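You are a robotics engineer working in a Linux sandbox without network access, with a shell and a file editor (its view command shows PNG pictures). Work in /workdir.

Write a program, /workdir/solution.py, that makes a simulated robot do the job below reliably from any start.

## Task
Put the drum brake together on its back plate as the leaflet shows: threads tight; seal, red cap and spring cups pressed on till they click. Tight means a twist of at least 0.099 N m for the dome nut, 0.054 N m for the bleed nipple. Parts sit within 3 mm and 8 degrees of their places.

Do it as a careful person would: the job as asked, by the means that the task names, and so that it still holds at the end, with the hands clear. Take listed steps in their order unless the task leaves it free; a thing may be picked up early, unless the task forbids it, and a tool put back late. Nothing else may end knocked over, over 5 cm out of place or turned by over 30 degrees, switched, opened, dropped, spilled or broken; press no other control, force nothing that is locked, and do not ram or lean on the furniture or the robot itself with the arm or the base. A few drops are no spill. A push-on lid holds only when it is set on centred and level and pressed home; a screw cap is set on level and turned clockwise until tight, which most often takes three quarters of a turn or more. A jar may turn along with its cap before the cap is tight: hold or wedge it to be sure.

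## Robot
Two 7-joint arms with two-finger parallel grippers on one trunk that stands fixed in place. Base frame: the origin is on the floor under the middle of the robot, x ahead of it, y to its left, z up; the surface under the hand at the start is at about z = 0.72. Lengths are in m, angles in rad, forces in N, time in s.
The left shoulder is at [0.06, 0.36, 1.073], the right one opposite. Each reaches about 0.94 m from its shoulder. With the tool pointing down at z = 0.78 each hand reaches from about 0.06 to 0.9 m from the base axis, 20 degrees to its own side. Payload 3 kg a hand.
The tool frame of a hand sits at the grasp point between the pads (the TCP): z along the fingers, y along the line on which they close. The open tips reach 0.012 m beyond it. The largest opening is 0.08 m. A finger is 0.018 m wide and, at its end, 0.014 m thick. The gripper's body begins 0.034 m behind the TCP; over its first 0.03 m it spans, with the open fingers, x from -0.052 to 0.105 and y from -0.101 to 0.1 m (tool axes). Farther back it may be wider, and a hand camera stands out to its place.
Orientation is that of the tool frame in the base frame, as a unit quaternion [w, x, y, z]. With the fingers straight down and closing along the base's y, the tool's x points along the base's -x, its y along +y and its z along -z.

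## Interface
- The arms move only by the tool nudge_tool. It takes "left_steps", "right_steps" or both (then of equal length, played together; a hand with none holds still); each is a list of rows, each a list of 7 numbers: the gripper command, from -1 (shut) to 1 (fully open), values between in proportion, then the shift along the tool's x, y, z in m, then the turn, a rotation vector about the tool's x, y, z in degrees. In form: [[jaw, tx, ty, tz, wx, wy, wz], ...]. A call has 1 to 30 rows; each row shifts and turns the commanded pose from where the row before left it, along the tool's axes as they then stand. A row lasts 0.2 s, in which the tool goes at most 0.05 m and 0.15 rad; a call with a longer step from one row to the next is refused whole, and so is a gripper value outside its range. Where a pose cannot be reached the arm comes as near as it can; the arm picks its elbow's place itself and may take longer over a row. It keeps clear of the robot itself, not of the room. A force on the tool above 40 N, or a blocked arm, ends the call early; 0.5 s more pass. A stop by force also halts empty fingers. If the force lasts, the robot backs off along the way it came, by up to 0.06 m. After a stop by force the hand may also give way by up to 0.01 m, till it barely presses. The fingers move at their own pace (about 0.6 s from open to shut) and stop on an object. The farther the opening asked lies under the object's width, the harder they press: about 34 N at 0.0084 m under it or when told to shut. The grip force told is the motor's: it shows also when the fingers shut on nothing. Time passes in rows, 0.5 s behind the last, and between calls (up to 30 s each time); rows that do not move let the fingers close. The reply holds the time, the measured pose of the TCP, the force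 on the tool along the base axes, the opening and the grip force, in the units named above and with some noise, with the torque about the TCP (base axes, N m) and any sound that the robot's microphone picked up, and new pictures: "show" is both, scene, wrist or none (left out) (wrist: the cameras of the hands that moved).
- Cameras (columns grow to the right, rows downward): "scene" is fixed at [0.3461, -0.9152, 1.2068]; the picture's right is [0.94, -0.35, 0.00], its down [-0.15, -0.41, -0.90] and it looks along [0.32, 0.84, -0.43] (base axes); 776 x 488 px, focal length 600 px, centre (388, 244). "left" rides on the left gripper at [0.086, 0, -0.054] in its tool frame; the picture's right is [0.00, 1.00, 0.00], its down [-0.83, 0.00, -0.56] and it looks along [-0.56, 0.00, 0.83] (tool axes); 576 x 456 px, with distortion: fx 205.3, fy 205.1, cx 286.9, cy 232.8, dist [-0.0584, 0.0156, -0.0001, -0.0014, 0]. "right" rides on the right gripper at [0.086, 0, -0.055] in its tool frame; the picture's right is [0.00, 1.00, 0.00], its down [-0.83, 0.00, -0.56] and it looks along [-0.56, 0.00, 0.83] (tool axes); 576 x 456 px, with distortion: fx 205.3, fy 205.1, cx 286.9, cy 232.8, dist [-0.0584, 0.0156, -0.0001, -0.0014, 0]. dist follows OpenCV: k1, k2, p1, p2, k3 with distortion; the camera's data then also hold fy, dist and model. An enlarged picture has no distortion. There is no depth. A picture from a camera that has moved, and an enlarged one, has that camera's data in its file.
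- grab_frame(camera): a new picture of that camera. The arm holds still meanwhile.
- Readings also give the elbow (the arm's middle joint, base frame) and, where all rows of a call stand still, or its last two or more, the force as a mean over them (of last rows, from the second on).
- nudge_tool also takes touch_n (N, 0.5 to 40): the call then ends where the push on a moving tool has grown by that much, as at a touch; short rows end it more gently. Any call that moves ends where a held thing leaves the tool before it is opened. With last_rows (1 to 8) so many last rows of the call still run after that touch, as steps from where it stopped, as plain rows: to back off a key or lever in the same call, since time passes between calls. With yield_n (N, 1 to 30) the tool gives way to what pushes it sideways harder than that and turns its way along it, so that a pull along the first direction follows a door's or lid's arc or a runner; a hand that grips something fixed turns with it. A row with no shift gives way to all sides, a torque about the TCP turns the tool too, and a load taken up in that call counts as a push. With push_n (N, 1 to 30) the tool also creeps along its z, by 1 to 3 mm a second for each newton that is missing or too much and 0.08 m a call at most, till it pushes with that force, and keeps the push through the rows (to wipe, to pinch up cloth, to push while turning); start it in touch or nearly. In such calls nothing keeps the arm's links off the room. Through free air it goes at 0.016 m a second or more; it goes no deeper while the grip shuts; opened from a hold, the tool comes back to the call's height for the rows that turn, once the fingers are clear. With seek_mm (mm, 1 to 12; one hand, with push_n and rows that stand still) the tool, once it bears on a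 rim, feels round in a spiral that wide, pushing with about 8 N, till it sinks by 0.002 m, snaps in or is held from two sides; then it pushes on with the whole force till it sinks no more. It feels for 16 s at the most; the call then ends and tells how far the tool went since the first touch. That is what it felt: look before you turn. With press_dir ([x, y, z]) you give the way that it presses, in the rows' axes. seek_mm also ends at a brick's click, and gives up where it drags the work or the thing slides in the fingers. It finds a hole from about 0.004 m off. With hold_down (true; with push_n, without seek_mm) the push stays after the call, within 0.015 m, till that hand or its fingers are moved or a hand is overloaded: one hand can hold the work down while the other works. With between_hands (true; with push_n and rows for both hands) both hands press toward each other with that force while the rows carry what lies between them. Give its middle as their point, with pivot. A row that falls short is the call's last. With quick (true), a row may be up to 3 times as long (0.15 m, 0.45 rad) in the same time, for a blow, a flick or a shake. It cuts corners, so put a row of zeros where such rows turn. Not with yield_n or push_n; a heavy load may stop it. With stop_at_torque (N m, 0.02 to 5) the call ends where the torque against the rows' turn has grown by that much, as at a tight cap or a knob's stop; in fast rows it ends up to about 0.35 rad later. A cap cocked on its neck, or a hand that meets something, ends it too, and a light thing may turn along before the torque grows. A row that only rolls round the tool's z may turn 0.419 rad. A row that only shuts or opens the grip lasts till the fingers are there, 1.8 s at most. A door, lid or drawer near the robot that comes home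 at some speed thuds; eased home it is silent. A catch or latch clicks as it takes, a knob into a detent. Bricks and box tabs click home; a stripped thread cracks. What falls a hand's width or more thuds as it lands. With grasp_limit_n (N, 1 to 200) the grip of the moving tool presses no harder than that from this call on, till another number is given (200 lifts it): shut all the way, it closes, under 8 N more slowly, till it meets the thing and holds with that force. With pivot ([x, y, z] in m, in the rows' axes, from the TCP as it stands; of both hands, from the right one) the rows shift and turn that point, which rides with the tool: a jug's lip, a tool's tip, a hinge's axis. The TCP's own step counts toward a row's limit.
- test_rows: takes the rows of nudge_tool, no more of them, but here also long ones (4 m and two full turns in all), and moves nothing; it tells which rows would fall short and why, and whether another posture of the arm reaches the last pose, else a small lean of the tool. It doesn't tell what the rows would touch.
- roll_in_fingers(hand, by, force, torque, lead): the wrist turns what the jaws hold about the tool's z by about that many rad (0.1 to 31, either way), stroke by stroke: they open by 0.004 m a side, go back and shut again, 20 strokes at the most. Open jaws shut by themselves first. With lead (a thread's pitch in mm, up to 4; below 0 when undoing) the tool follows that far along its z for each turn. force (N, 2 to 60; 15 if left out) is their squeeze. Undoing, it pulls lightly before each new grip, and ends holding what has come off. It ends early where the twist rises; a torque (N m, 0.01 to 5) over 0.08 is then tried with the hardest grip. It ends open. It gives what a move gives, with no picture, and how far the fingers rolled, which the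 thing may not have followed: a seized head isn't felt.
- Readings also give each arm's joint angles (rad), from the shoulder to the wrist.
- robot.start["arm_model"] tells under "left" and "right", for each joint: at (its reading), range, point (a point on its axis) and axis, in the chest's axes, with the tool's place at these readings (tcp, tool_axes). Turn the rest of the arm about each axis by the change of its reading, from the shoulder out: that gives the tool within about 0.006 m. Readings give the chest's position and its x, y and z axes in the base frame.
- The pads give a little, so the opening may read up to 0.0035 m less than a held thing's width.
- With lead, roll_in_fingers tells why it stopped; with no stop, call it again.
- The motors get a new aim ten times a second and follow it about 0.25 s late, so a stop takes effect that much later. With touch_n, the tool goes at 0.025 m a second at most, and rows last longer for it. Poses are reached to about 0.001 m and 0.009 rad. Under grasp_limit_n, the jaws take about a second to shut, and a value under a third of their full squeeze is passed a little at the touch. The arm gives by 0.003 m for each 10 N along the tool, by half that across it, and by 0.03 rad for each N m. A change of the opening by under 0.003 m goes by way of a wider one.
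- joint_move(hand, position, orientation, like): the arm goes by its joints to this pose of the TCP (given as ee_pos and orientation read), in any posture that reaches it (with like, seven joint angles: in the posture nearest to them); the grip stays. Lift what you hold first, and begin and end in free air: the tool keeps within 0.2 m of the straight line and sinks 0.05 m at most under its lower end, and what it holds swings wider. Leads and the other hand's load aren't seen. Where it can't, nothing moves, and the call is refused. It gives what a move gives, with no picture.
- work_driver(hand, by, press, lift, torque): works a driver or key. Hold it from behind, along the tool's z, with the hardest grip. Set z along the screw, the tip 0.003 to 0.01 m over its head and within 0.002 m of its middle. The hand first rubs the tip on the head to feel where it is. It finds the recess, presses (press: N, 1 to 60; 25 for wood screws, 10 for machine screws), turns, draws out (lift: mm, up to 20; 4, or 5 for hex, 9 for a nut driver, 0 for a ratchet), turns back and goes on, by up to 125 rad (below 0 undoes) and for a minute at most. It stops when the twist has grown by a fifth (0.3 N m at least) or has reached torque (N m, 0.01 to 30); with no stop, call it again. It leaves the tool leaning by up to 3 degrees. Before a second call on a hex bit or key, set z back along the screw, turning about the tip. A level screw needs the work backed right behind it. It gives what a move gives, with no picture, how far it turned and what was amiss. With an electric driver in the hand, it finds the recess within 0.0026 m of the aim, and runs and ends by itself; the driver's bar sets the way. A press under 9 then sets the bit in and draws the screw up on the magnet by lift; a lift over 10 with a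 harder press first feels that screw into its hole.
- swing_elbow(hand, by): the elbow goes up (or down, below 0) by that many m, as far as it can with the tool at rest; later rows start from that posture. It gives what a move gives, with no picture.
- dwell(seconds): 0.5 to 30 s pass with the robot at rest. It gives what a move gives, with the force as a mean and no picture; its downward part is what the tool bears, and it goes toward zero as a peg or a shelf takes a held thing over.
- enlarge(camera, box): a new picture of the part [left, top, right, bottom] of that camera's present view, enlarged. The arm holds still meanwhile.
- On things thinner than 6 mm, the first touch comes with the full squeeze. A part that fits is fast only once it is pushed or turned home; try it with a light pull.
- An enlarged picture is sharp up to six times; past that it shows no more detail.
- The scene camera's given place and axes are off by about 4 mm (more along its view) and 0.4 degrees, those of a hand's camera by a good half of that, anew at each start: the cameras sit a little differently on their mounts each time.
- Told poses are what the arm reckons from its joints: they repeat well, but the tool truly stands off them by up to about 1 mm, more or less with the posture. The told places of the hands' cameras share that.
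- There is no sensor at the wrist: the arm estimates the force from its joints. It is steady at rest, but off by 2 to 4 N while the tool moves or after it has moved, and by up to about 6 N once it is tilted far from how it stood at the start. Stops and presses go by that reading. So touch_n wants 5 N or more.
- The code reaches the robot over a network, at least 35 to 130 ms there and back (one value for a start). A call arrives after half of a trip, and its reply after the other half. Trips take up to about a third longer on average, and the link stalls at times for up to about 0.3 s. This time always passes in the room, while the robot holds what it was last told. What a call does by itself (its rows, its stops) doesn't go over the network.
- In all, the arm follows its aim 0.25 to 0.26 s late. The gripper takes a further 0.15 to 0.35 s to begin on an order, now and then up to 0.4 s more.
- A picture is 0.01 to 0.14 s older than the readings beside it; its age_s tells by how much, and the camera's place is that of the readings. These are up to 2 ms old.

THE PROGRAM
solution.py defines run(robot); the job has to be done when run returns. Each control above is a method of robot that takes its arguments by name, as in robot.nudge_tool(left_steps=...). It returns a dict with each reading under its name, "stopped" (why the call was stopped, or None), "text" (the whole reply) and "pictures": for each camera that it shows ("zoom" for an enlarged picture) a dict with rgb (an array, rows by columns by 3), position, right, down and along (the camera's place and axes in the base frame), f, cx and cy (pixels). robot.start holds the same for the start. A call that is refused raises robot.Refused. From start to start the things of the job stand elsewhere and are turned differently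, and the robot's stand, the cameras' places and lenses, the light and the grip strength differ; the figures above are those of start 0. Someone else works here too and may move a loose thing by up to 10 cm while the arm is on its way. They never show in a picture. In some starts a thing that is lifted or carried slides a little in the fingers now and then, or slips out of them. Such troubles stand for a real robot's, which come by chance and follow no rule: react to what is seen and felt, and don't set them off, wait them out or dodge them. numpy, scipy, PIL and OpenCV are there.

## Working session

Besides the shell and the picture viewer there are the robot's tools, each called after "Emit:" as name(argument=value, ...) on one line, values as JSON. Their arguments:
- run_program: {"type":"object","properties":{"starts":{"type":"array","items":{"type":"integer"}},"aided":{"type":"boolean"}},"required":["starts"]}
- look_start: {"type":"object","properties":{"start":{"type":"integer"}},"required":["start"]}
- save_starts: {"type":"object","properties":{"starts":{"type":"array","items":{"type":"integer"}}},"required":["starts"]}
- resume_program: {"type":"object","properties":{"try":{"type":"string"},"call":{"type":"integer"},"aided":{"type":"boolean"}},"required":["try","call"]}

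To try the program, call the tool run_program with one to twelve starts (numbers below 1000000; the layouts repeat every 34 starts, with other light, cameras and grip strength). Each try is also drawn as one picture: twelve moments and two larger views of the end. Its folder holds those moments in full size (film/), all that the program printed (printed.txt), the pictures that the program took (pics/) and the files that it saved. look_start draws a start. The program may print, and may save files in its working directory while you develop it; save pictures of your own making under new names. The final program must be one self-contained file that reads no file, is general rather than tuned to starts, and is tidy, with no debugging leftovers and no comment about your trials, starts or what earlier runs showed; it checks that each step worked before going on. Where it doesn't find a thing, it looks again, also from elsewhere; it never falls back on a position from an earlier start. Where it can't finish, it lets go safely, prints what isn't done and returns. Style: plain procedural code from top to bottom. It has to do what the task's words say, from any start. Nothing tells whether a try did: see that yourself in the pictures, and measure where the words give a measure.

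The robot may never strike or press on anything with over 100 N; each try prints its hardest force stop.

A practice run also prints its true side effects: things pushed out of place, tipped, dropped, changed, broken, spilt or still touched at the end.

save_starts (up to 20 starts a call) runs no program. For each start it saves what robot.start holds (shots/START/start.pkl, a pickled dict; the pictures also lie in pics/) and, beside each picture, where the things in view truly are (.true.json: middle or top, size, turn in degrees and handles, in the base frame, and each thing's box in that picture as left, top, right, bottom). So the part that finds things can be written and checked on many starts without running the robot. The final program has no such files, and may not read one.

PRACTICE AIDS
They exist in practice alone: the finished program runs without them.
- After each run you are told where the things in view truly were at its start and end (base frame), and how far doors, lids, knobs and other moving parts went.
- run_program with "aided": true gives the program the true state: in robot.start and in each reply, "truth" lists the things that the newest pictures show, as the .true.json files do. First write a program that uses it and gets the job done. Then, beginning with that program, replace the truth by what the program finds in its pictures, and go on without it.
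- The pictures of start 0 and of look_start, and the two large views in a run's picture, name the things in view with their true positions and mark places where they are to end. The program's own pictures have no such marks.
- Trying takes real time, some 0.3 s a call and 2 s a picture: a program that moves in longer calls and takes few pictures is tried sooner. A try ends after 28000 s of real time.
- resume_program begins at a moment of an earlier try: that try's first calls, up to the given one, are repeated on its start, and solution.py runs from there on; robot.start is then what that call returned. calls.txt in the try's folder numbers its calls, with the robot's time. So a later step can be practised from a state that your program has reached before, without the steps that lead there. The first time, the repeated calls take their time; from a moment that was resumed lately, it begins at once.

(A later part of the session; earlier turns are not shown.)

```bash
cd /workdir/dev; cat src/d_arm.py src/e_plan.py
```

```text
# ---------------------------------------------------------------- arms and cameras

HANDS = ("left", "right")
SIDE = {"left": 1, "right": -1}
STRETCH = 719.0
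CAMERA = shift(85.6, 0, -54.8) @ turn(y=-34.21) @ turn(z=90)


class Setback(Exception):
    """A step did not go as meant."""


class Cornered(Setback):
    """The fingers have no way to a thing."""


def lose(thing, how="is not where it should be"):
    """Gives up the step, so that the thing is looked for anew."""
    thing.missing = True
    raise Setback(f"the {thing.kind.name} {how}")


def order(job, control, **arguments):
    """Calls the robot, keeps its readings, and notes clicks and a part that slips out."""
    try:
        reply = getattr(job.robot, control)(**arguments)
    except job.robot.Refused as refusal:
        raise Setback(f"the robot refused a move: {refusal}")
    job.now.update(reply)
    sounds = [line for line in reply["text"].splitlines() if line.startswith("heard")]
    job.clicked |= any("snap" in sound or "click" in sound for sound in sounds)
    held = job.held
    if held and ("held thing left" in (reply["stopped"] or "") or opening(job, held.hand) < held.least):
        job.held, held.thing.pose = None, tool(job, held.hand) @ held.place
        lose(held.thing, "has slipped out")
    return reply


def tool(job, hand):
    pose = shift(*np.multiply(job.now[hand + "_ee_pos"], 1000))
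    pose[:3, :3] = Rotation.from_quat(np.roll(job.now[hand + "_orientation"], -1)).as_matrix()
    return pose


def opening(job, hand):
    return 1000 * job.now[hand + "_grip_width"]


def from_shoulder(hand, pose):
    return pose[..., :3, 3] - (60, 360 * SIDE[hand], 1073)


def slack(hand, pose):
    """How much farther the arm could stretch at these poses of the tool."""
    axis = pose[..., :3, 2]
    flange = from_shoulder(hand, pose) - 207 * axis
    axial = np.sum(flange * axis, -1)
    return STRETCH - np.hypot(np.linalg.norm(flange - axial[..., None] * axis, axis=-1) - 88, axial)


def attitude(hand, pose):
    """Splits the tool's orientation into a heading and a lean in its own axes; also gives the wrist's twist."""
    up = pose[..., 2, :3]
    lean = unit(np.cross(UP, up)) * np.degrees(np.arccos(np.clip(-up[..., 2:], -1, 1)))
    heading = np.degrees(np.arctan2(-pose[..., 1, 0] - pose[..., 0, 1], pose[..., 1, 1] - pose[..., 0, 0]))
    middle = bearing(from_shoulder(hand, pose)) - 45 * SIDE[hand]
    twist = (heading - middle + 180) % 360 - 180
    return middle + twist, lean, twist


def posed(position, heading, lean=(0, 0, 0)):
    return shift(*position) @ turn(z=heading) @ DOWN @ turn(*lean)


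def follow(job, hand, path, **options):
    """Plays the tool through the poses, a row each, till they end or a call is stopped."""
    steps = [inverse(a) @ b for a, b in zip([tool(job, hand), *path], path)]
    rows = [np.r_[step[:3, 3] / 1000, turn_of(step)] for step in steps]
    for first in range(0, len(rows), 30):
        reply = play(job, hand, rows[first:first + 30], **options)
        if reply["stopped"] or length(tool(job, hand)[:3, 3] - path[min(first + 30, len(path)) - 1][:3, 3]) > 15:
            break
    return reply


def line(start, goal, pace):
    step = step_between(start, goal)
    count = int(max(length(step[:3]) / pace, length(step[3:]) / 7)) + 1
    return [nudged(start, step * k / count) for k in range(1, count + 1)]


def glide(job, hand, goal, pace=12, **options):
    return follow(job, hand, line(tool(job, hand), goal, pace), **options)


def arrived(job, hand, goal, within=3):
    step = step_between(tool(job, hand), goal)
    return length(step[:3]) < within and length(step[3:]) < within


def hand_corners(width):
    tips = np.multiply(TIP_CORNERS + (0, width / 2, 0), [[(x, y, 1)] for x in (-1, 1) for y in (-1, 1)])
    return np.r_[tips.reshape(-1, 3), BOX_CORNERS]


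def raised(job, hand, pose, height):
    """The pose, lifted if need be till the hand and what it holds are at that height."""
    points = hand_corners(opening(job, hand))
    if job.held and job.held.hand == hand:
        points = np.r_[points, carry(job.held.place, job.held.thing.body["points"])]
    return shift(z=max(0, height - carry(pose, points)[:, 2].min())) @ pose


def safe_height(job):
    return 25 + max([TABLE + 60] + [points[:, 2].max() for points in clouds(job)])


def overhead_path(job, hand, goal):
    """Poses that lead up over everything on the table, across, and down to the goal."""
    here, height = tool(job, hand), safe_height(job)
    start, end = raised(job, hand, here, height), raised(job, hand, goal, height)
    (heading, lean, _), (new_heading, new_lean, _) = attitude(hand, start), attitude(hand, end)
    swing = abs(new_heading - heading) + length(new_lean - lean)
    count = int(1.25 * max(length(end[:3, 3] - start[:3, 3]) / 40, swing / 8)) + 2
    speeds = np.minimum(np.minimum(np.arange(count), np.arange(count)[::-1]) + 1, 1 + count / 6)
    across = [posed(start[:3, 3] + (end - start)[:3, 3] * share, heading + (new_heading - heading) * share,
                    lean + (new_lean - lean) * share) for share in np.cumsum(speeds) / speeds.sum()]
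    across = [raised(job, hand, pose, height) for pose in across]
    across = [pose for a, b in zip([start, *across], across) for pose in line(a, b, 45)]
    return line(here, start, 20) + across + line(end, goal, 20)


def travel(job, hand, goal):
    """Takes the tool to the goal, once the other arm is out of the way."""
    if job.busy not in (None, hand):
        travel(job, job.busy, parking(job.busy))
    job.busy = hand
    for attempt in range(4):
        if attempt == 2:
            renew_posture(job, hand)
        if follow(job, hand, overhead_path(job, hand, goal))["stopped"]:
            raise Setback(f"the {hand} arm was stopped on its way: {job.now['stopped']}")
        if abs(job.now[hand + "_joint angles"][2]) > 1:
            order(job, "swing_elbow", hand=hand, by=0.3)
        if arrived(job, hand, goal):
            return
    raise Setback(f"the {hand} arm does not get there")


def renew_posture(job, hand):
    """Unwinds an arm that has come to the end of a joint, high over the table."""
    goal = posed((560, 360 * SIDE[hand], 1040), 0)
    follow(job, hand, overhead_path(job, hand, goal))
    order(job, "joint_move", hand=hand, position=(goal[:3, 3] / 1000).tolist(), orientation=[0.0, 0.0, 1.0, 0.0],
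          like=[0.0, 0.0, 0.0, 2.1, 0.0, 1.0, 0.0])


def parking(hand):
    return posed((380, 500 * SIDE[hand], 1000), 0)


def home_in(job, hand, goal):
    """Sinks to the goal in short steps and corrects with each; that way the joints settle best."""
    for _ in range(12):
        here = tool(job, hand)
        error = step_between(here, goal)
        if error[2] > -0.7:
            return
        step = error * (0.7 if length(error[:2]) < 1 else 1)
        step[2] = max(error[2], -2.5)
        if follow(job, hand, line(here, nudged(here, step), 1.4))["stopped"]:
            raise Setback(f"the {hand} hand was stopped: {job.now['stopped']}")


def descend(job, hand, depth, pace, touch):
    return glide(job, hand, shift(z=-depth) @ tool(job, hand), pace, touch_n=touch)


def ascend(job, hand, height, pace=6):
    return glide(job, hand, shift(z=height) @ tool(job, hand), pace)


def play(job, hand, rows, **options):
    """Plays rows of shifts in m and turns in degrees, with the jaws as they are."""
    return order(job, "nudge_tool", **{hand + "_steps": [[job.jaw[hand], *map(float, row)] for row in rows]}, **options)


def press(job, hand, force, **options):
    """Pushes straight down with this force, then eases off."""
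    down = -tool(job, hand)[2, :3]
    play(job, hand, np.zeros((8, 6)), push_n=force, press_dir=down.tolist(), **options)
    play(job, hand, [np.r_[down * -0.0002 * force, 0, 0, 0]])


def set_jaws(job, hand, width, squeeze=200):
    job.jaw[hand] = float(np.clip(width / 40 - 1, -1, 1))
    if play(job, hand, np.zeros((1, 6)), grasp_limit_n=squeeze)["stopped"]:
        play(job, hand, np.zeros((1, 6)))


def look(job, hand, point, size):
    """An enlarged picture, about `size` high, round a point in the base frame, without the hand's body at its foot."""
    lens = job.robot.start["pictures"][hand]
    rows, columns = lens["rgb"].shape[:2]
    local = carry(inverse(tool(job, hand) @ job.camera[hand]), point)
    depth = max(local[2], 20)
    corners = (local[:2] + np.array([[-1.0], [1.0]]) * size / 2 * np.array([columns / rows, 1])) / depth
    corners /= 1 + 0.035 * np.sum(np.square(corners.mean(0)))
    low, high = corners * lens["f"] + (lens["cx"], lens["cy"])
    half = np.clip((high - low) / 2, (columns / 12, rows / 12), (columns / 2, rows / 2))
    middle = np.clip((low + high) / 2, half, (columns, rows) - half)
    box = [int(v) for v in (*(middle - half), *(middle + half))]
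    picture = order(job, "enlarge", camera=hand, box=box)["pictures"]["zoom"]
    here = tool(job, hand)
    fingers = [(FINGER, here @ turn(z=side) @ shift(y=opening(job, hand) / 2)) for side in (0, 180)]
    rgb = picture["rgb"][:max(int(picture["cy"] + 0.76 * picture["f"]), 20)]
    return dict(rgb=rgb, image=developed(rgb), pose=here @ job.camera[hand], f=picture["f"],
                centre=np.array([picture["cx"], picture["cy"]]) - 0.5, screens=fingers, hand=hand)


def calibrate(job, hand):
    """Finds how the camera really sits on its mount, from where it sees the open fingers."""
    here = tool(job, hand)
    views = [look(job, hand, carry(here, (0, y, 0)), 42) for y in (47, -47)]
    for view in views:
        view.update(pose=job.camera[hand], screens=[])
    give = [5, 5, 5, 0.2, 0.2, 0.2]
    tries = [shift(0.53 * up - 0.85 * far, y, 0.85 * up + 0.53 * far)
             for far in range(-12, 13, 2) for y in np.arange(-5, 5.1, 0.7) for up in np.arange(-5, 5.1, 0.7)]
    fits = [fit(OPEN_FINGERS, pose, views, give, 1.0, belief=np.eye(4))
            for pose in likeliest(OPEN_FINGERS, tries, views, 0.5, 5)]
    pose, met = max(fits, key=lambda found: found[1])
    if met > 0.4:
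        job.camera[hand] = inverse(pose) @ job.camera[hand]
    return met > 0.4


# ---------------------------------------------------------------- choosing grips

SHUT_HAND = hand_corners(0)
TIGHTEST = 0.7


def loose(job, kind):
    return [thing for thing in job.things if thing.kind is kind and thing.seat is None]


def others(job, but=None):
    """The things that are known to lie on the table or the plate."""
    held = job.held and job.held.thing
    return [thing for thing in job.things if not (thing is but or thing is held or thing.missing)]


def clouds(job, but=None):
    return [carry(thing.pose, thing.body["cloud"]) for thing in others(job, but)]


def obstacles(job, point, but):
    """Points on everything that a hand at this point could touch."""
    points = np.concatenate([np.empty((0, 3)), *clouds(job, but)])
    away = np.linalg.norm(points[:, :2] - point[:2], axis=1)
    return points[(away < 220) & (points[:, 2] > max(TABLE + 2, point[2] - 60))]


def gap(values, low, high):
    return np.maximum(np.maximum(low - values, values - high), 0)


def clearance(pose, points, shut, wide):
    """How near the hand comes to the points and the table while its jaws move between two openings."""
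    corners = carry(pose, hand_corners(wide))[:, 2]
    local = carry(inverse(pose), points[points[:, 2] > corners.min() - 6])
    local[:, 1] = abs(local[:, 1])
    tips = local[(abs(local[:, 0]) < 16) & (local[:, 2] > -36)]
    x, y, z = tips.T
    pads = np.hypot(gap(np.hypot(gap(x, -4.4, 4.4), gap(z, -1.1, 7.6)), 0, 4.4), gap(y, shut / 2, wide / 2 + 14.3))
    nearest = min(pads.min(initial=6), corners.min() - TABLE)
    shanks = np.array([((-9.5, 9.5), (shut / 2 + inner, wide / 2 + outer), span)
                       for inner, outer, span in ((7.6, 20.5, (-14, -5.5)), (12.5, 27, (-30, -14)))])
    for near, boxes in (tips, shanks), (local[local[:, 2] < -24], HAND_BOXES):
        if nearest < 0.3:
            break
        gaps = gap(near[:, None], boxes[:, :, 0], boxes[:, :, 1])
        nearest = min(nearest, np.sqrt(np.sum(gaps ** 2, 2).min(initial=36)))
    return nearest


def room(pose, points, shut, wide):
    """The clearance at the pose and, for a leaning hand, on its way straight down to there."""
    nearest = clearance(pose, points, shut, wide)
    if pose[2, 2] > -0.995 and nearest > 0.3:
        passed = points[np.linalg.norm(points[:, :2] - pose[:2, 3], axis=1) < wide / 2 + 25]
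        swept = np.concatenate([passed - depth * UP for depth in range(5, 26, 5)])
        nearest = min(nearest, clearance(pose, swept, wide, wide))
    return nearest


def strain(hand, poses, spare):
    """How awkward poses are for the arm; infinite where they are out of reach or on the table."""
    reserve = slack(hand, poses) - spare
    _, lean, twist = attitude(hand, poses)
    lowest = poses[..., 2, 3] + (poses[..., 2, :3] @ SHUT_HAND.T).min(-1)
    possible = (poses[..., 2, 2] < -0.46) & (abs(poses[..., 2, 1]) < 0.69) & (abs(twist) < 165)
    cost = abs(lean) @ (1 / 4, 1 / 10, 0) + (twist / 110) ** 4 + abs(twist) / 200 + np.maximum(0, 50 - reserve) / 25
    return np.where(possible & (reserve > 0) & (lowest > TABLE + 1), cost, np.inf)


def shunned(job, hand, pose):
    """A cost for poses like those that went wrong before."""
    steps = [(step_between(pose, failure.pose), 6 if failure.hand == hand else 3) for failure in job.failures]
    return sum(cost for step, cost in steps if length(step[:3]) < 20 and length(step[3:]) < 20)


def cramped(space):
    return max(0, 4 - space) * 0.6 + 4 * max(0, 1.2 - space) if space > TIGHTEST else np.inf


def landing(job, hold, goals, spare):
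    """The best of these poses for the held thing, with its cost."""
    poses = np.array(goals) @ inverse(hold.place)
    strains = strain(hold.hand, poses, spare)
    points = np.empty((0, 3)) if hold.thing is job.plate else obstacles(job, goals[0][:3, 3], hold.thing)
    least, best = np.inf, None
    for index in np.argsort(strains):
        if strains[index] >= least:
            break
        cost = strains[index] + cramped(room(poses[index], points, hold.width, hold.width + 6))
        cost += shunned(job, hold.hand, poses[index])
        if cost < least:
            least, best = cost, goals[index]
    return least, best


def reachable_grasps(kind, start, goals, spare, hands):
    """Grasps that an arm reaches at the start and at a goal, each with the least that it can cost, cheapest first."""
    places = np.array([grasp.pose for grasp in kind.grasps])
    options = []
    for hand in hands:
        picks = strain(hand, start @ np.array(kind.twins)[:, None] @ places, 8) + [grasp.cost for grasp in kind.grasps]
        usable = np.flatnonzero(picks.min(0) < np.inf)
        for index, put in zip(usable, strain(hand, np.array(goals)[:, None] @ places[usable], spare).min(0)):
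            options += [(pick + put, pick, hand, kind.grasps[index], twin)
                        for pick, twin in zip(picks[:, index], kind.twins) if pick + put < np.inf]
    return sorted(options, key=lambda option: option[0])


def easiest_opening(hold, points, own):
    """How wide to open the jaws on the way to a hold, between these points and those of the thing, after its cost."""
    options = [(np.inf, 0)]
    for play, cost in (4.5, 3), (7, 1), (12, 0):
        wide = min(hold.width + play, 80)
        cost += cramped(room(hold.pose, points, hold.width, wide))
        if cost == np.inf or clearance(hold.pose, own, hold.width + 4, wide) < 0.3:
            break
        if room(hold.pose, own, wide, wide) > 0.3:
            options.append((cost, wide))
    return min(options)


def best_hold(job, thing, start, goals, spare=25, hands=HANDS, suits=lambda pose: True):
    """The hold that takes the thing from the start to one of the goals most easily, and its cost."""
    points, own = obstacles(job, start[:3, 3], thing), carry(start, thing.body["cloud"])
    least, best, landings = np.inf, None, {}
    for bound, pick, hand, grasp, twin in reachable_grasps(thing.kind, start, goals, spare, hands):
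        if bound >= least:
            break
        hold = SimpleNamespace(hand=hand, thing=thing, twin=twin, width=grasp.width, least=grasp.least,
                               pose=start @ twin @ grasp.pose, place=inverse(grasp.pose))
        known = landings.get((hand, id(grasp)), bound - pick)
        if pick + known >= least or not suits(hold.pose):
            continue
        squeeze, hold.wide = easiest_opening(hold, points, own)
        if pick + known + squeeze < least:
            if (hand, id(grasp)) not in landings:
                landings[hand, id(grasp)] = landing(job, hold, goals, spare)[0]
            cost = pick + squeeze + shunned(job, hand, hold.pose) + landings[hand, id(grasp)]
            if cost < least:
                least, best = cost, hold
    return least, best
```

```bash
cd /workdir/dev; cat src/b_models.py src/f_watch.py
```

```text
# ---------------------------------------------------------------- the parts

TABLE = 720.0
DOWN = turn(y=180)
TIP = 12.0
STUDS = [(-21, -63), (21, -63)]
PINS = [(-66, 0), (66, 0)]
BOARD_TOP, PLATE_FLOOR, PLATE_RADIUS = 9.0, 21.0, 98.0

PLATE = shape([
    turned([(20, 0), (20, 17.2)], sides=8),
    turned([(97.9, 17.2), (97.9, 26.8), (94, 26.8), (94, 17.2)], sides=36),
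    slab(circle(96, sides=36), 17.2, PLATE_FLOOR, [circle(3.5, (x, 64)) for x in (-12, 12)]),
    turned([(30, 21), (30, 30.1), (29.1, 31), (22.9, 31), (22, 30.1), (22, 25.6), (12, 25.6), (12, 21)], sides=32),
    *[turned([(2.4, 21), (2.4, 57.3), (1.7, 58)], shift(*pin), 16) for pin in PINS],
    *[turned([(7.9, 21), (7.9, 33.6), (4.8, 33.6), (4.8, 40), (4, 41), (4, 47), (3.2, 47.8)], shift(*stud))
      for stud in STUDS]], 1.0)

SPRING_BOARD = shape([
    block(-124, 124, -89, 89, 0, BOARD_TOP), block(57, 101, 49, 71, 9, 19), block(-11, 1, 53.5, 65.5, 9, 19),
    block(59, 107, -2, 6, 9, 19),
    *[turned([(3.3, 9), (3.3, 14)], shift(x, y), 12) for x in (-93, -31) for y in (0, -59)],
    *[turned([(4.5, 9), (4.5, 15)], shift(x, -59), 12) for x in (31, 93)]], 2.0)

SHOE_BOARD = shape([block(-139, 139, -94.5, 94.5, 0, BOARD_TOP),
                    *[block(99, 117, y - 9, y + 9, 9, 23, [circle(3.4, (108, y))]) for y in (-52, 52)]], 2.0)

SEAL = shape([turned([(20.9, -6), (21.7, -5.2), (21.7, 5.2), (20.9, 6), (18.7, 6), (17.9, 5.2), (17.9, 0.6),
                      (12.9, 0.5), (12.9, -5.3), (13.2, -6)], sides=32)], 0.8)

BARREL_END = [(12.9, 21.7), (11.9, 21.7), (11.9, 26), (7.9, 31), (5, 31), (5, 34)]
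CYLINDER = shape([
    turned([(r, -z) for r, z in BARREL_END[::-1]] + BARREL_END, shift(z=3) @ turn(y=90)),
    turned([(8, 3), (8, 21.2), (7.2, 22), (4.1, 22), (3.3, 21.2), (3.3, 8)]),
    block(-19.6, 19.6, -10.8, 10.8, -13.7, -2),
    *[turned([(2, -22), (2.8, -21.2), (2.8, -13.7)], shift(x), 16) for x in (-12, 12)]], 0.7)

NIPPLE = shape([turned([(2.4, -11.5), (3, -10.9), (3, -5.8)]), slab(circle(6.95, sides=6), -5.8, 1.6),
                turned([(5.8, 1), (5.8, 2.5), (3.5, 2.5), (3.5, 10.5), (2.5, 11.5)])], 0.35)

CAP = shape([turned([(0.1, 4), (3.65, 4), (3.65, -6.65), (4, -7), (6.05, -7), (6.4, -6.65), (6.4, 5), (4.1, 7)])], 0.35)

NUT = shape([slab(circle(8.15, sides=6), -8.5, 0.8),
             turned([(6.8, 0.4), (6.8, 1.9), (6.27, 1.9), (5.55, 4.8), (3.2, 7), (0.2, 8.5)])], 0.35)

SPRING = shape([turned([*arc(0.92, -90, 0, 5, (5.64, -6)), *arc(0.92, 0, 180, 9, (5.64, 6)),
                        *arc(0.92, 180, 270, 5, (5.64, -6))])], 0.35)

CUP = shape([turned([(8.65, -4), (9, -3.65), (9, 3.65), (8.65, 4), (7.9, 4), (7.55, 3.65), (7.55, -1.8),
                     (3.3, -1.8), (2.7, -2.4), (2.7, -4)])], 0.4)

LINK = shape([slab([*arc(9.85, -90, 0, 6, (22.85, -1.05)), *arc(9.85, 0, 90, 6, (22.85, 1.05)),
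                    *arc(5.2, 90, 180, 6, (-27.45, 5.7)), *arc(5.2, 180, 270, 6, (-27.45, -5.7))],
                   -1.9, 1.9, [circle(5.68, (x, 0)) for x in (-21, 21)])], 0.6)

SHOE_HUB = shift(-46, 3)
SHOE = shape([
    slab([(41.5, -67.5), (23.9, -76.3), (12.3, -73.9), (7.5, -63.1), (12.3, -54.2), (35, -38.8), (49.8, -16.1),
          (50.7, 13), (36.1, 38.2), (36.2, 70.4), *arc(80, 54.8, -48.1, 14)],
         -2, 2, [circle(5.75, STUDS[1]), circle(3.43, PINS[1]), circle(3.43, (52.1, 34.1))], SHOE_HUB),
    slab([*arc(79.43, -48.1, 54.8, 20), *arc(81.05, 54.8, -48.1, 20)], -14.75, 14.75, at=SHOE_HUB),
    slab([*arc(81.05, -46, 52.7, 20), *arc(84.97, 52.7, -46, 20)], -14.6, 14.6, at=SHOE_HUB)], 1.0)

STRUT = shape([turned([(5, -43.7), (5, 43.7)], turn(y=90)), turned([(9.8, -2.05), (9.8, 2.05)], turn(y=90)),
               *[block(41.3, 60, -5.8, 5.8, -4.8, -1.7, at=turn(z=end)) for end in (0, 180)],
               *[turned([(2.2, -13), (2.9, -12.3), (2.9, -4.8)], shift(x), 16) for x in (-52.1, 52.1)]], 0.7)


def finger_solids(at):
    """One finger, with the face of its pad at y = 0."""
    side = [(8.8, -5.5), *arc(4.4, 0, 90, 5, (4.4, 7.5)), *arc(4.4, 90, 180, 5, (-4.4, 7.5)), (-8.8, -5.5)]
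    shank = [(7.62, 0), (15.47, 0), (25.43, -17), (17.7, -17)]
    return [slab(side, -9.37, 0, at=at @ turn(x=90)), slab(side, -14.26, -9.37, at=at @ turn(x=90)),
            *[slab(shank, low, high, at=at @ shift(8.8 * s, 0, -5.7) @ turn(y=-4.5 * s) @ turn(z=90) @ turn(x=90))
              for s, low, high in ((1, -12, 0), (-1, 0, 12))]]


FINGER = shape(finger_solids(np.eye(4)), 0.8)
OPEN_FINGERS = shape([solid for side in (0, 180) for solid in finger_solids(turn(z=side) @ shift(y=39.85))], 0.4)

# The hand behind the fingertips, with some room around it: x, y and z ranges in the tool frame.
HAND_BOXES = np.array([(-26, 26, -106, 106, -62, -30), (-36, 36, -108, 108, -110, -62),
                       (-56, -30, -30, 30, -105, -56), (78, 98, -18, 18, -70, -43), (70, 112, -18, 18, -95, -56),
                       (-65, 85, -65, 65, -260, -95)], float).reshape(-1, 3, 2)
BOX_CORNERS = np.array([corner for box in HAND_BOXES for corner in product(*box)])
TIP_CORNERS = np.array([(x, y, z) for x, z in ((4.4, 12), (7.5, 10.6), (8.8, 7.5)) for y in (0, 14.3)])


def pinch(x=0.0, y=0.0, z=0.0, yaw=0.0):
    """A place to grip from above; the jaws close along y once it is turned by the yaw."""
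    return shift(x, y, z) @ turn(z=yaw) @ DOWN


def grasps(place, width, bites, asides=(0,), cost=0.0, gives=3.5):
    """Poses of the tool in a part's frame, at every lean about the line on which the jaws close.

    bites: how far the tips reach past the place. asides: how far it may lie off the middle of the pads.
    gives: by how much the opening may fall below the width while the part is held.
    """
    return [SimpleNamespace(pose=place @ turn(y=lean) @ shift(aside, 0, bite - TIP), width=width, least=width - gives,
                            cost=cost + rank + abs(aside) / 4)
            for lean in range(-180, 180, 10) for rank, bite in enumerate(bites) for aside in asides]


def small_grasps(heights, widths, bites, end_to_end):
    """Grasps across a small round or six-sided part, and by its two ends for when it lies."""
    across = [grasps(pinch(z=height, yaw=30 * corners), width, bites, (0, -2.5, 2.5), rank + 2 * corners)
              for rank, height in enumerate(heights) for corners, width in enumerate(widths)]
    return sum(across, grasps(turn(x=90), end_to_end, [2], cost=4))


def shoe_grasps():
    """Grasps across the lining, and across the web for when the shoe stands on its lining."""
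    lining = [grasps(SHOE_HUB @ turn(z=angle) @ turn(x=side) @ pinch(82.2, 0, 9, yaw), 5.6, [5.5], cost=cost)
              for angle, cost in ((-14, 0.2), (-24, 0.6), (14, 1), (-39, 5), (32, 5), (46, 6))
              for side in (0, 180) for yaw in (90, 270)]
    web = [grasps(SHOE_HUB @ shift(*spot) @ turn(x=side), 4, [4], cost=6)
           for spot in ((20, -63), (41, 50), (38, -43)) for side in (90, 270)]
    return sum(lining + web, [])


def spins(count):
    return [turn(z=angle) for angle in np.arange(count) * 360 / count]


def kind(name, body, tint, twins, grasps=(), seats=(), entry=0, onto=None, socket=None, click=False, torque=None,
         pitch=None, rests=(np.eye(4),), dark=False):
    """What is known about a kind of thing.

    tint, dark: its colour. twins: turns that leave it the same. seats: its places in the plate's frame.
    entry: how far above the seat it meets its mate. onto, socket: the part that it goes into, if not the plate,
    and where. click, torque, pitch: how it is made fast. rests: the ways in which it lies, the handiest first.
    """
    return SimpleNamespace(**locals(), stencils={})


GREY, WOOD, TRAY_BLUE = (-0.018, -0.033), (0.06, 0.08), (-0.1, -0.13)
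ROUND = spins(24)
ENDS_AND_SIDE = [turn(x=roll) for roll in (0, 90, 180)]

BACK_PLATE = kind("back plate", PLATE, GREY, spins(1), sum((grasps(spin @ pinch(z=26), 60, [3]) for spin in ROUND), []))
BOARDS = [kind("shoe board", SHOE_BOARD, WOOD, spins(1)), kind("spring board", SPRING_BOARD, WOOD, spins(1))]

STEPS = [
    kind("hub seal", SEAL, (0.3, 0.045), ROUND,
         grasps(pinch(0, 19.2, 4.6), 4.8, [3]) + grasps(pinch(), 42, [2.5, 1], (0, -2.5, 2.5), 14, gives=26)
         + grasps(shift(y=16) @ turn(x=90), 12, [2], cost=14, gives=9),
         [shift(z=32.3)], 4.8, click=True, rests=ENDS_AND_SIDE),
    kind("wheel cylinder", CYLINDER, GREY, spins(2),
         grasps(pinch(z=3), 26, [7, 4]) + grasps(pinch(z=3, yaw=90), 68, [6, 3], cost=3),
         [shift(0, 64, 35.5)], 8.3, rests=[turn(x=roll) for roll in (0, 83)], dark=True),
    kind("bleed nipple", NIPPLE, (0.01, 0.005), spins(6), small_grasps([-1.5, 0.5], [12, 13.9], [2.8, 1.5], 23),
         [shift(0, 64, 64.1)], 4.9, CYLINDER, (0, 0, 22), torque=0.054, pitch=0.7, rests=ENDS_AND_SIDE[:2], dark=True),
    kind("dust cap", CAP, (0.48, 0), ROUND, small_grasps([0, 2.5], [12.8], [5, 3.5, 2], 14),
         [shift(0, 64, 73.5)], 9, CYLINDER, (0, 0, 22), click=True, rests=ENDS_AND_SIDE),
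    kind("brake shoe", SHOE, GREY, spins(1),
         shoe_grasps(), [shift(z=36.4) @ turn(y=side) @ inverse(SHOE_HUB) for side in (0, 180)], 24.2,
         rests=[turn(y=roll) for roll in (0, 90, 180)]),
    kind("anchor link", LINK, GREY, [np.eye(4), turn(x=180)],
         grasps(pinch(), 22, [4, 1.2, 0.5]) + grasps(pinch(yaw=180), 22, [4, 1.2, 0.5]), [shift(0, -63, 40.5)], 10),
    kind("dome nut", NUT, (0.08, 0.2), spins(6), small_grasps([-3.5, -1], [14, 16.3], [3.5, 2], 17),
         [shift(*stud, 50.8) for stud in STUDS], 6.1, torque=0.099, pitch=1.0, rests=ENDS_AND_SIDE[:2]),
    kind("adjuster strut", STRUT, (0.06, 0.19), spins(2), grasps(pinch(yaw=90), 4, [-5.5]), [shift(0, 34.1, 43.2)], 8.2,
         SHOE, carry(SHOE_HUB, (52.1, 34.1, 0)), rests=[turn(x=roll) for roll in (0, 50, 100, 140, 180)]),
    kind("steady spring", SPRING, (-0.09, -0.27), [spin @ turn(y=end) for spin in ROUND for end in (0, 180)],
         small_grasps([1, 3.5], [13], [4, 2.3], 14), [shift(*pin, 45.4) for pin in PINS], 19.6, rests=ENDS_AND_SIDE[:2]),
    kind("spring cup", CUP, GREY, ROUND, small_grasps([0], [18], [3, 1.8], 8), [shift(*pin, 56) for pin in PINS], 6,
         click=True, rests=ENDS_AND_SIDE)]


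# The order in which things are looked for: the large and plain ones first, as they explain away false leads.
SEARCH_ORDER = [BACK_PLATE, *BOARDS[::-1], *(STEPS[index] for index in (4, 5, 7, 1, 0, 8, 3, 9, 6, 2))]

# ---------------------------------------------------------------- checking where things are

SURE = 0.4


def top_of(thing):
    return carry(thing.pose, thing.body["cloud"])[:, 2].max()


def lowered(body, pose, floor=TABLE):
    return shift(z=floor - carry(pose, body["points"])[:, 2].min()) @ pose


def nearest_rest(kind, pose):
    """The index of the way of resting that is nearest to the pose, and which way is then up in the part."""
    ups = [(index, rest[2, :3] @ twin[:3, :3]) for index, rest in enumerate(kind.rests) for twin in kind.twins]
    return max(ups, key=lambda up: pose[2, :3] @ up[1])


def at_rest(kind, pose):
    up = pose[:3, :3] @ nearest_rest(kind, pose)[1]
    return nudged(pose, np.r_[0, 0, 0, unit(np.cross(up, UP)) * angle_between(up, UP)])


def settled(kind, pose):
    """The pose, set right on the table or on a board if it is as good as resting there."""
    if np.radians(length(step_between(pose, at_rest(kind, pose))[3:])) * kind.body["radius"] < 1:
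        pose = at_rest(kind, pose)
    floors = [lowered(kind.body, pose, floor) for floor in (TABLE, TABLE + BOARD_TOP)]
    return next((resting for resting in floors if abs(resting[2, 3] - pose[2, 3]) < 2), pose)


def screens_for(job, thing, pose):
    """The other things that may hide a part of the thing in this pose."""
    return [(other.body, other.pose) for other in job.things
            if other is not thing and not other.missing and other.kind.grasps
            and length(other.pose[:3, 3] - pose[:3, 3]) < other.body["radius"] + thing.body["radius"] + 30]


def refit(job, thing, views, give, families):
    """Fits the thing from its believed pose and from the likeliest of each family of other poses."""
    screens = screens_for(job, thing, thing.pose)
    starts = [thing.pose] + [pose for family in families for pose in likeliest(thing.body, family, views, 0.7, 2, screens)]
    fits = [fit(thing.body, pose, views, give, 1.5, screens) for pose in starts]
    return max(fits, key=lambda found: found[1])


def grid(reach, pitch):
    steps = np.arange(-reach, reach + 0.01, pitch)
    return [(a, b) for a in steps for b in steps]


def trial_spins(thing):
    """Turns about its own axis that make the thing look different."""
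    count = len(thing.kind.twins)
    return [0] if count > 6 else [-20, 0, 20] if count == 6 else [-3, 0, 3]


def sight(job, hand, thing, within=6):
    """Looks at a resting thing from close by and corrects its pose; tells whether it is there."""
    view = look(job, hand, thing.pose[:3, 3], 2 * (thing.body["radius"] + within) + 10)
    thing.pose = settled(thing.kind, thing.pose)
    tilt = 0.3 if abs(thing.pose[2, :3]).max() > 0.9999 else 3
    families = [[shift(x, y) @ thing.pose @ turn(z=spin) for x, y in grid(within, 1)] for spin in trial_spins(thing)]
    pose, met = refit(job, thing, [view], [3, 3, 0.6, tilt, tilt, 6], families)
    if met > SURE:
        thing.pose = pose
    return met > SURE


def sight_held(job, view):
    """Corrects the pose of the held thing in the fingers; tells whether it is there.

    A thing slides along the fingers, and the camera judges depth poorly, so a shift across them needs good evidence.
    """
    held = job.held
    thing, here = held.thing, tool(job, held.hand)
    thing.pose = here @ held.gripped
    axes = np.kron(np.eye(2), here[:3, :3])
    fits = []
    for across, give in ([0], 0.1), (np.arange(-4, 4.1, 0.8), 1.5):
        families = [[here @ shift(x, 0, z) @ held.gripped @ turn(z=spin) for x in across for z in np.arange(-3, 9, 0.6)]
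                    for spin in (trial_spins(thing) if len(thing.kind.twins) == 6 else [0])]
        spread = axes @ np.diag(np.square([give, 0.5, 0.7, 2, 4, 4])) @ axes.T
        fits.append(refit(job, thing, [view], spread, families))
    (along, met_along), (free, met_free) = fits
    trusted = met_free > met_along + 0.1 or length(step_between(along, free)[:3]) < 1.2
    pose, met = (free, met_free) if trusted else (along, met_along)
    if met > SURE:
        thing.pose, held.place = pose, inverse(here) @ pose
    return met > SURE


def move_plate(job, pose):
    job.plate.pose = pose
    for thing in job.things:
        if thing.seat is not None:
            thing.pose = pose @ thing.seat


def look_plate(job, hand):
    return look(job, hand, carry(job.plate.pose, (0, 0, 30)), 210)


def sight_plate(job, views, within=4):
    """Corrects the pose of the plate and of all that is on it; tells whether it is there."""
    if job.held:
        job.held.thing.pose = tool(job, job.held.hand) @ job.held.place
    family = [shift(x, y) @ job.plate.pose for x, y in grid(within, 1)]
    pose, met = refit(job, job.plate, views, [3, 3, 1, 0.3, 0.3, 3], [family])
    if met > SURE:
        move_plate(job, pose)
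    return met > SURE


def sight_seated(job, thing, views):
    pose, met = refit(job, thing, views, [1, 1, 0.3, 0.5, 0.5, 1.5], [])
    if met > SURE:
        thing.pose, thing.seat = pose, inverse(job.plate.pose) @ pose
    return met > SURE


def mates(job, kind):
    return [thing for thing in job.things if thing.seat is not None and thing.body is kind.onto]


def seat_pose(job, kind, seat):
    """Where the seat is, given the play of the parts that it lies in."""
    pose = job.plate.pose @ seat
    sockets = np.array([carry(mate.pose, kind.socket) for mate in mates(job, kind)])
    if len(sockets) == 2:
        pose = pose @ turn(z=(bearing(sockets[0] - sockets[1]) - bearing(pose[:3, 0]) + 90) % 180 - 90)
    if len(sockets):
        pose[:2, 3] = sockets.mean(0)[:2]
    return pose


def on_seat(job, thing, seat, height):
    """Whether the thing is in line with its seat, and less than this height above it."""
    goal = seat_pose(job, thing.kind, seat)
    step = min((step_between(goal @ twin, thing.pose) for twin in thing.kind.twins), key=lambda step: length(step[3:]))
    askew = length(step[3:5] if len(thing.kind.twins) > 2 else step[3:])
    return length(step[:2]) < 2.6 and -3 < step[2] < height and askew < 7


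def check_seat(job, thing, seat, height):
    """Draws the hand back and makes sure that the thing is on its seat."""
    hand, on_plate = job.busy, inverse(job.plate.pose) @ thing.pose
    ascend(job, hand, 25)
    views = [look(job, hand, thing.pose[:3, 3], 2 * thing.body["radius"] + 20), look_plate(job, hand)]
    if not sight_plate(job, views):
        thing.missing = True
        lose(job.plate)
    families = [[shift(x, y) @ pose @ turn(z=spin) for x, y in grid(3, 1)]
                for pose in (thing.pose, job.plate.pose @ on_plate) for spin in trial_spins(thing)]
    thing.pose, met = refit(job, thing, views[:1], [1.5, 1.5, 0.6, 2, 2, 6], families)
    if met < SURE or not on_seat(job, thing, seat, height):
        raise Setback(f"the {thing.kind.name} is not on its seat")
```

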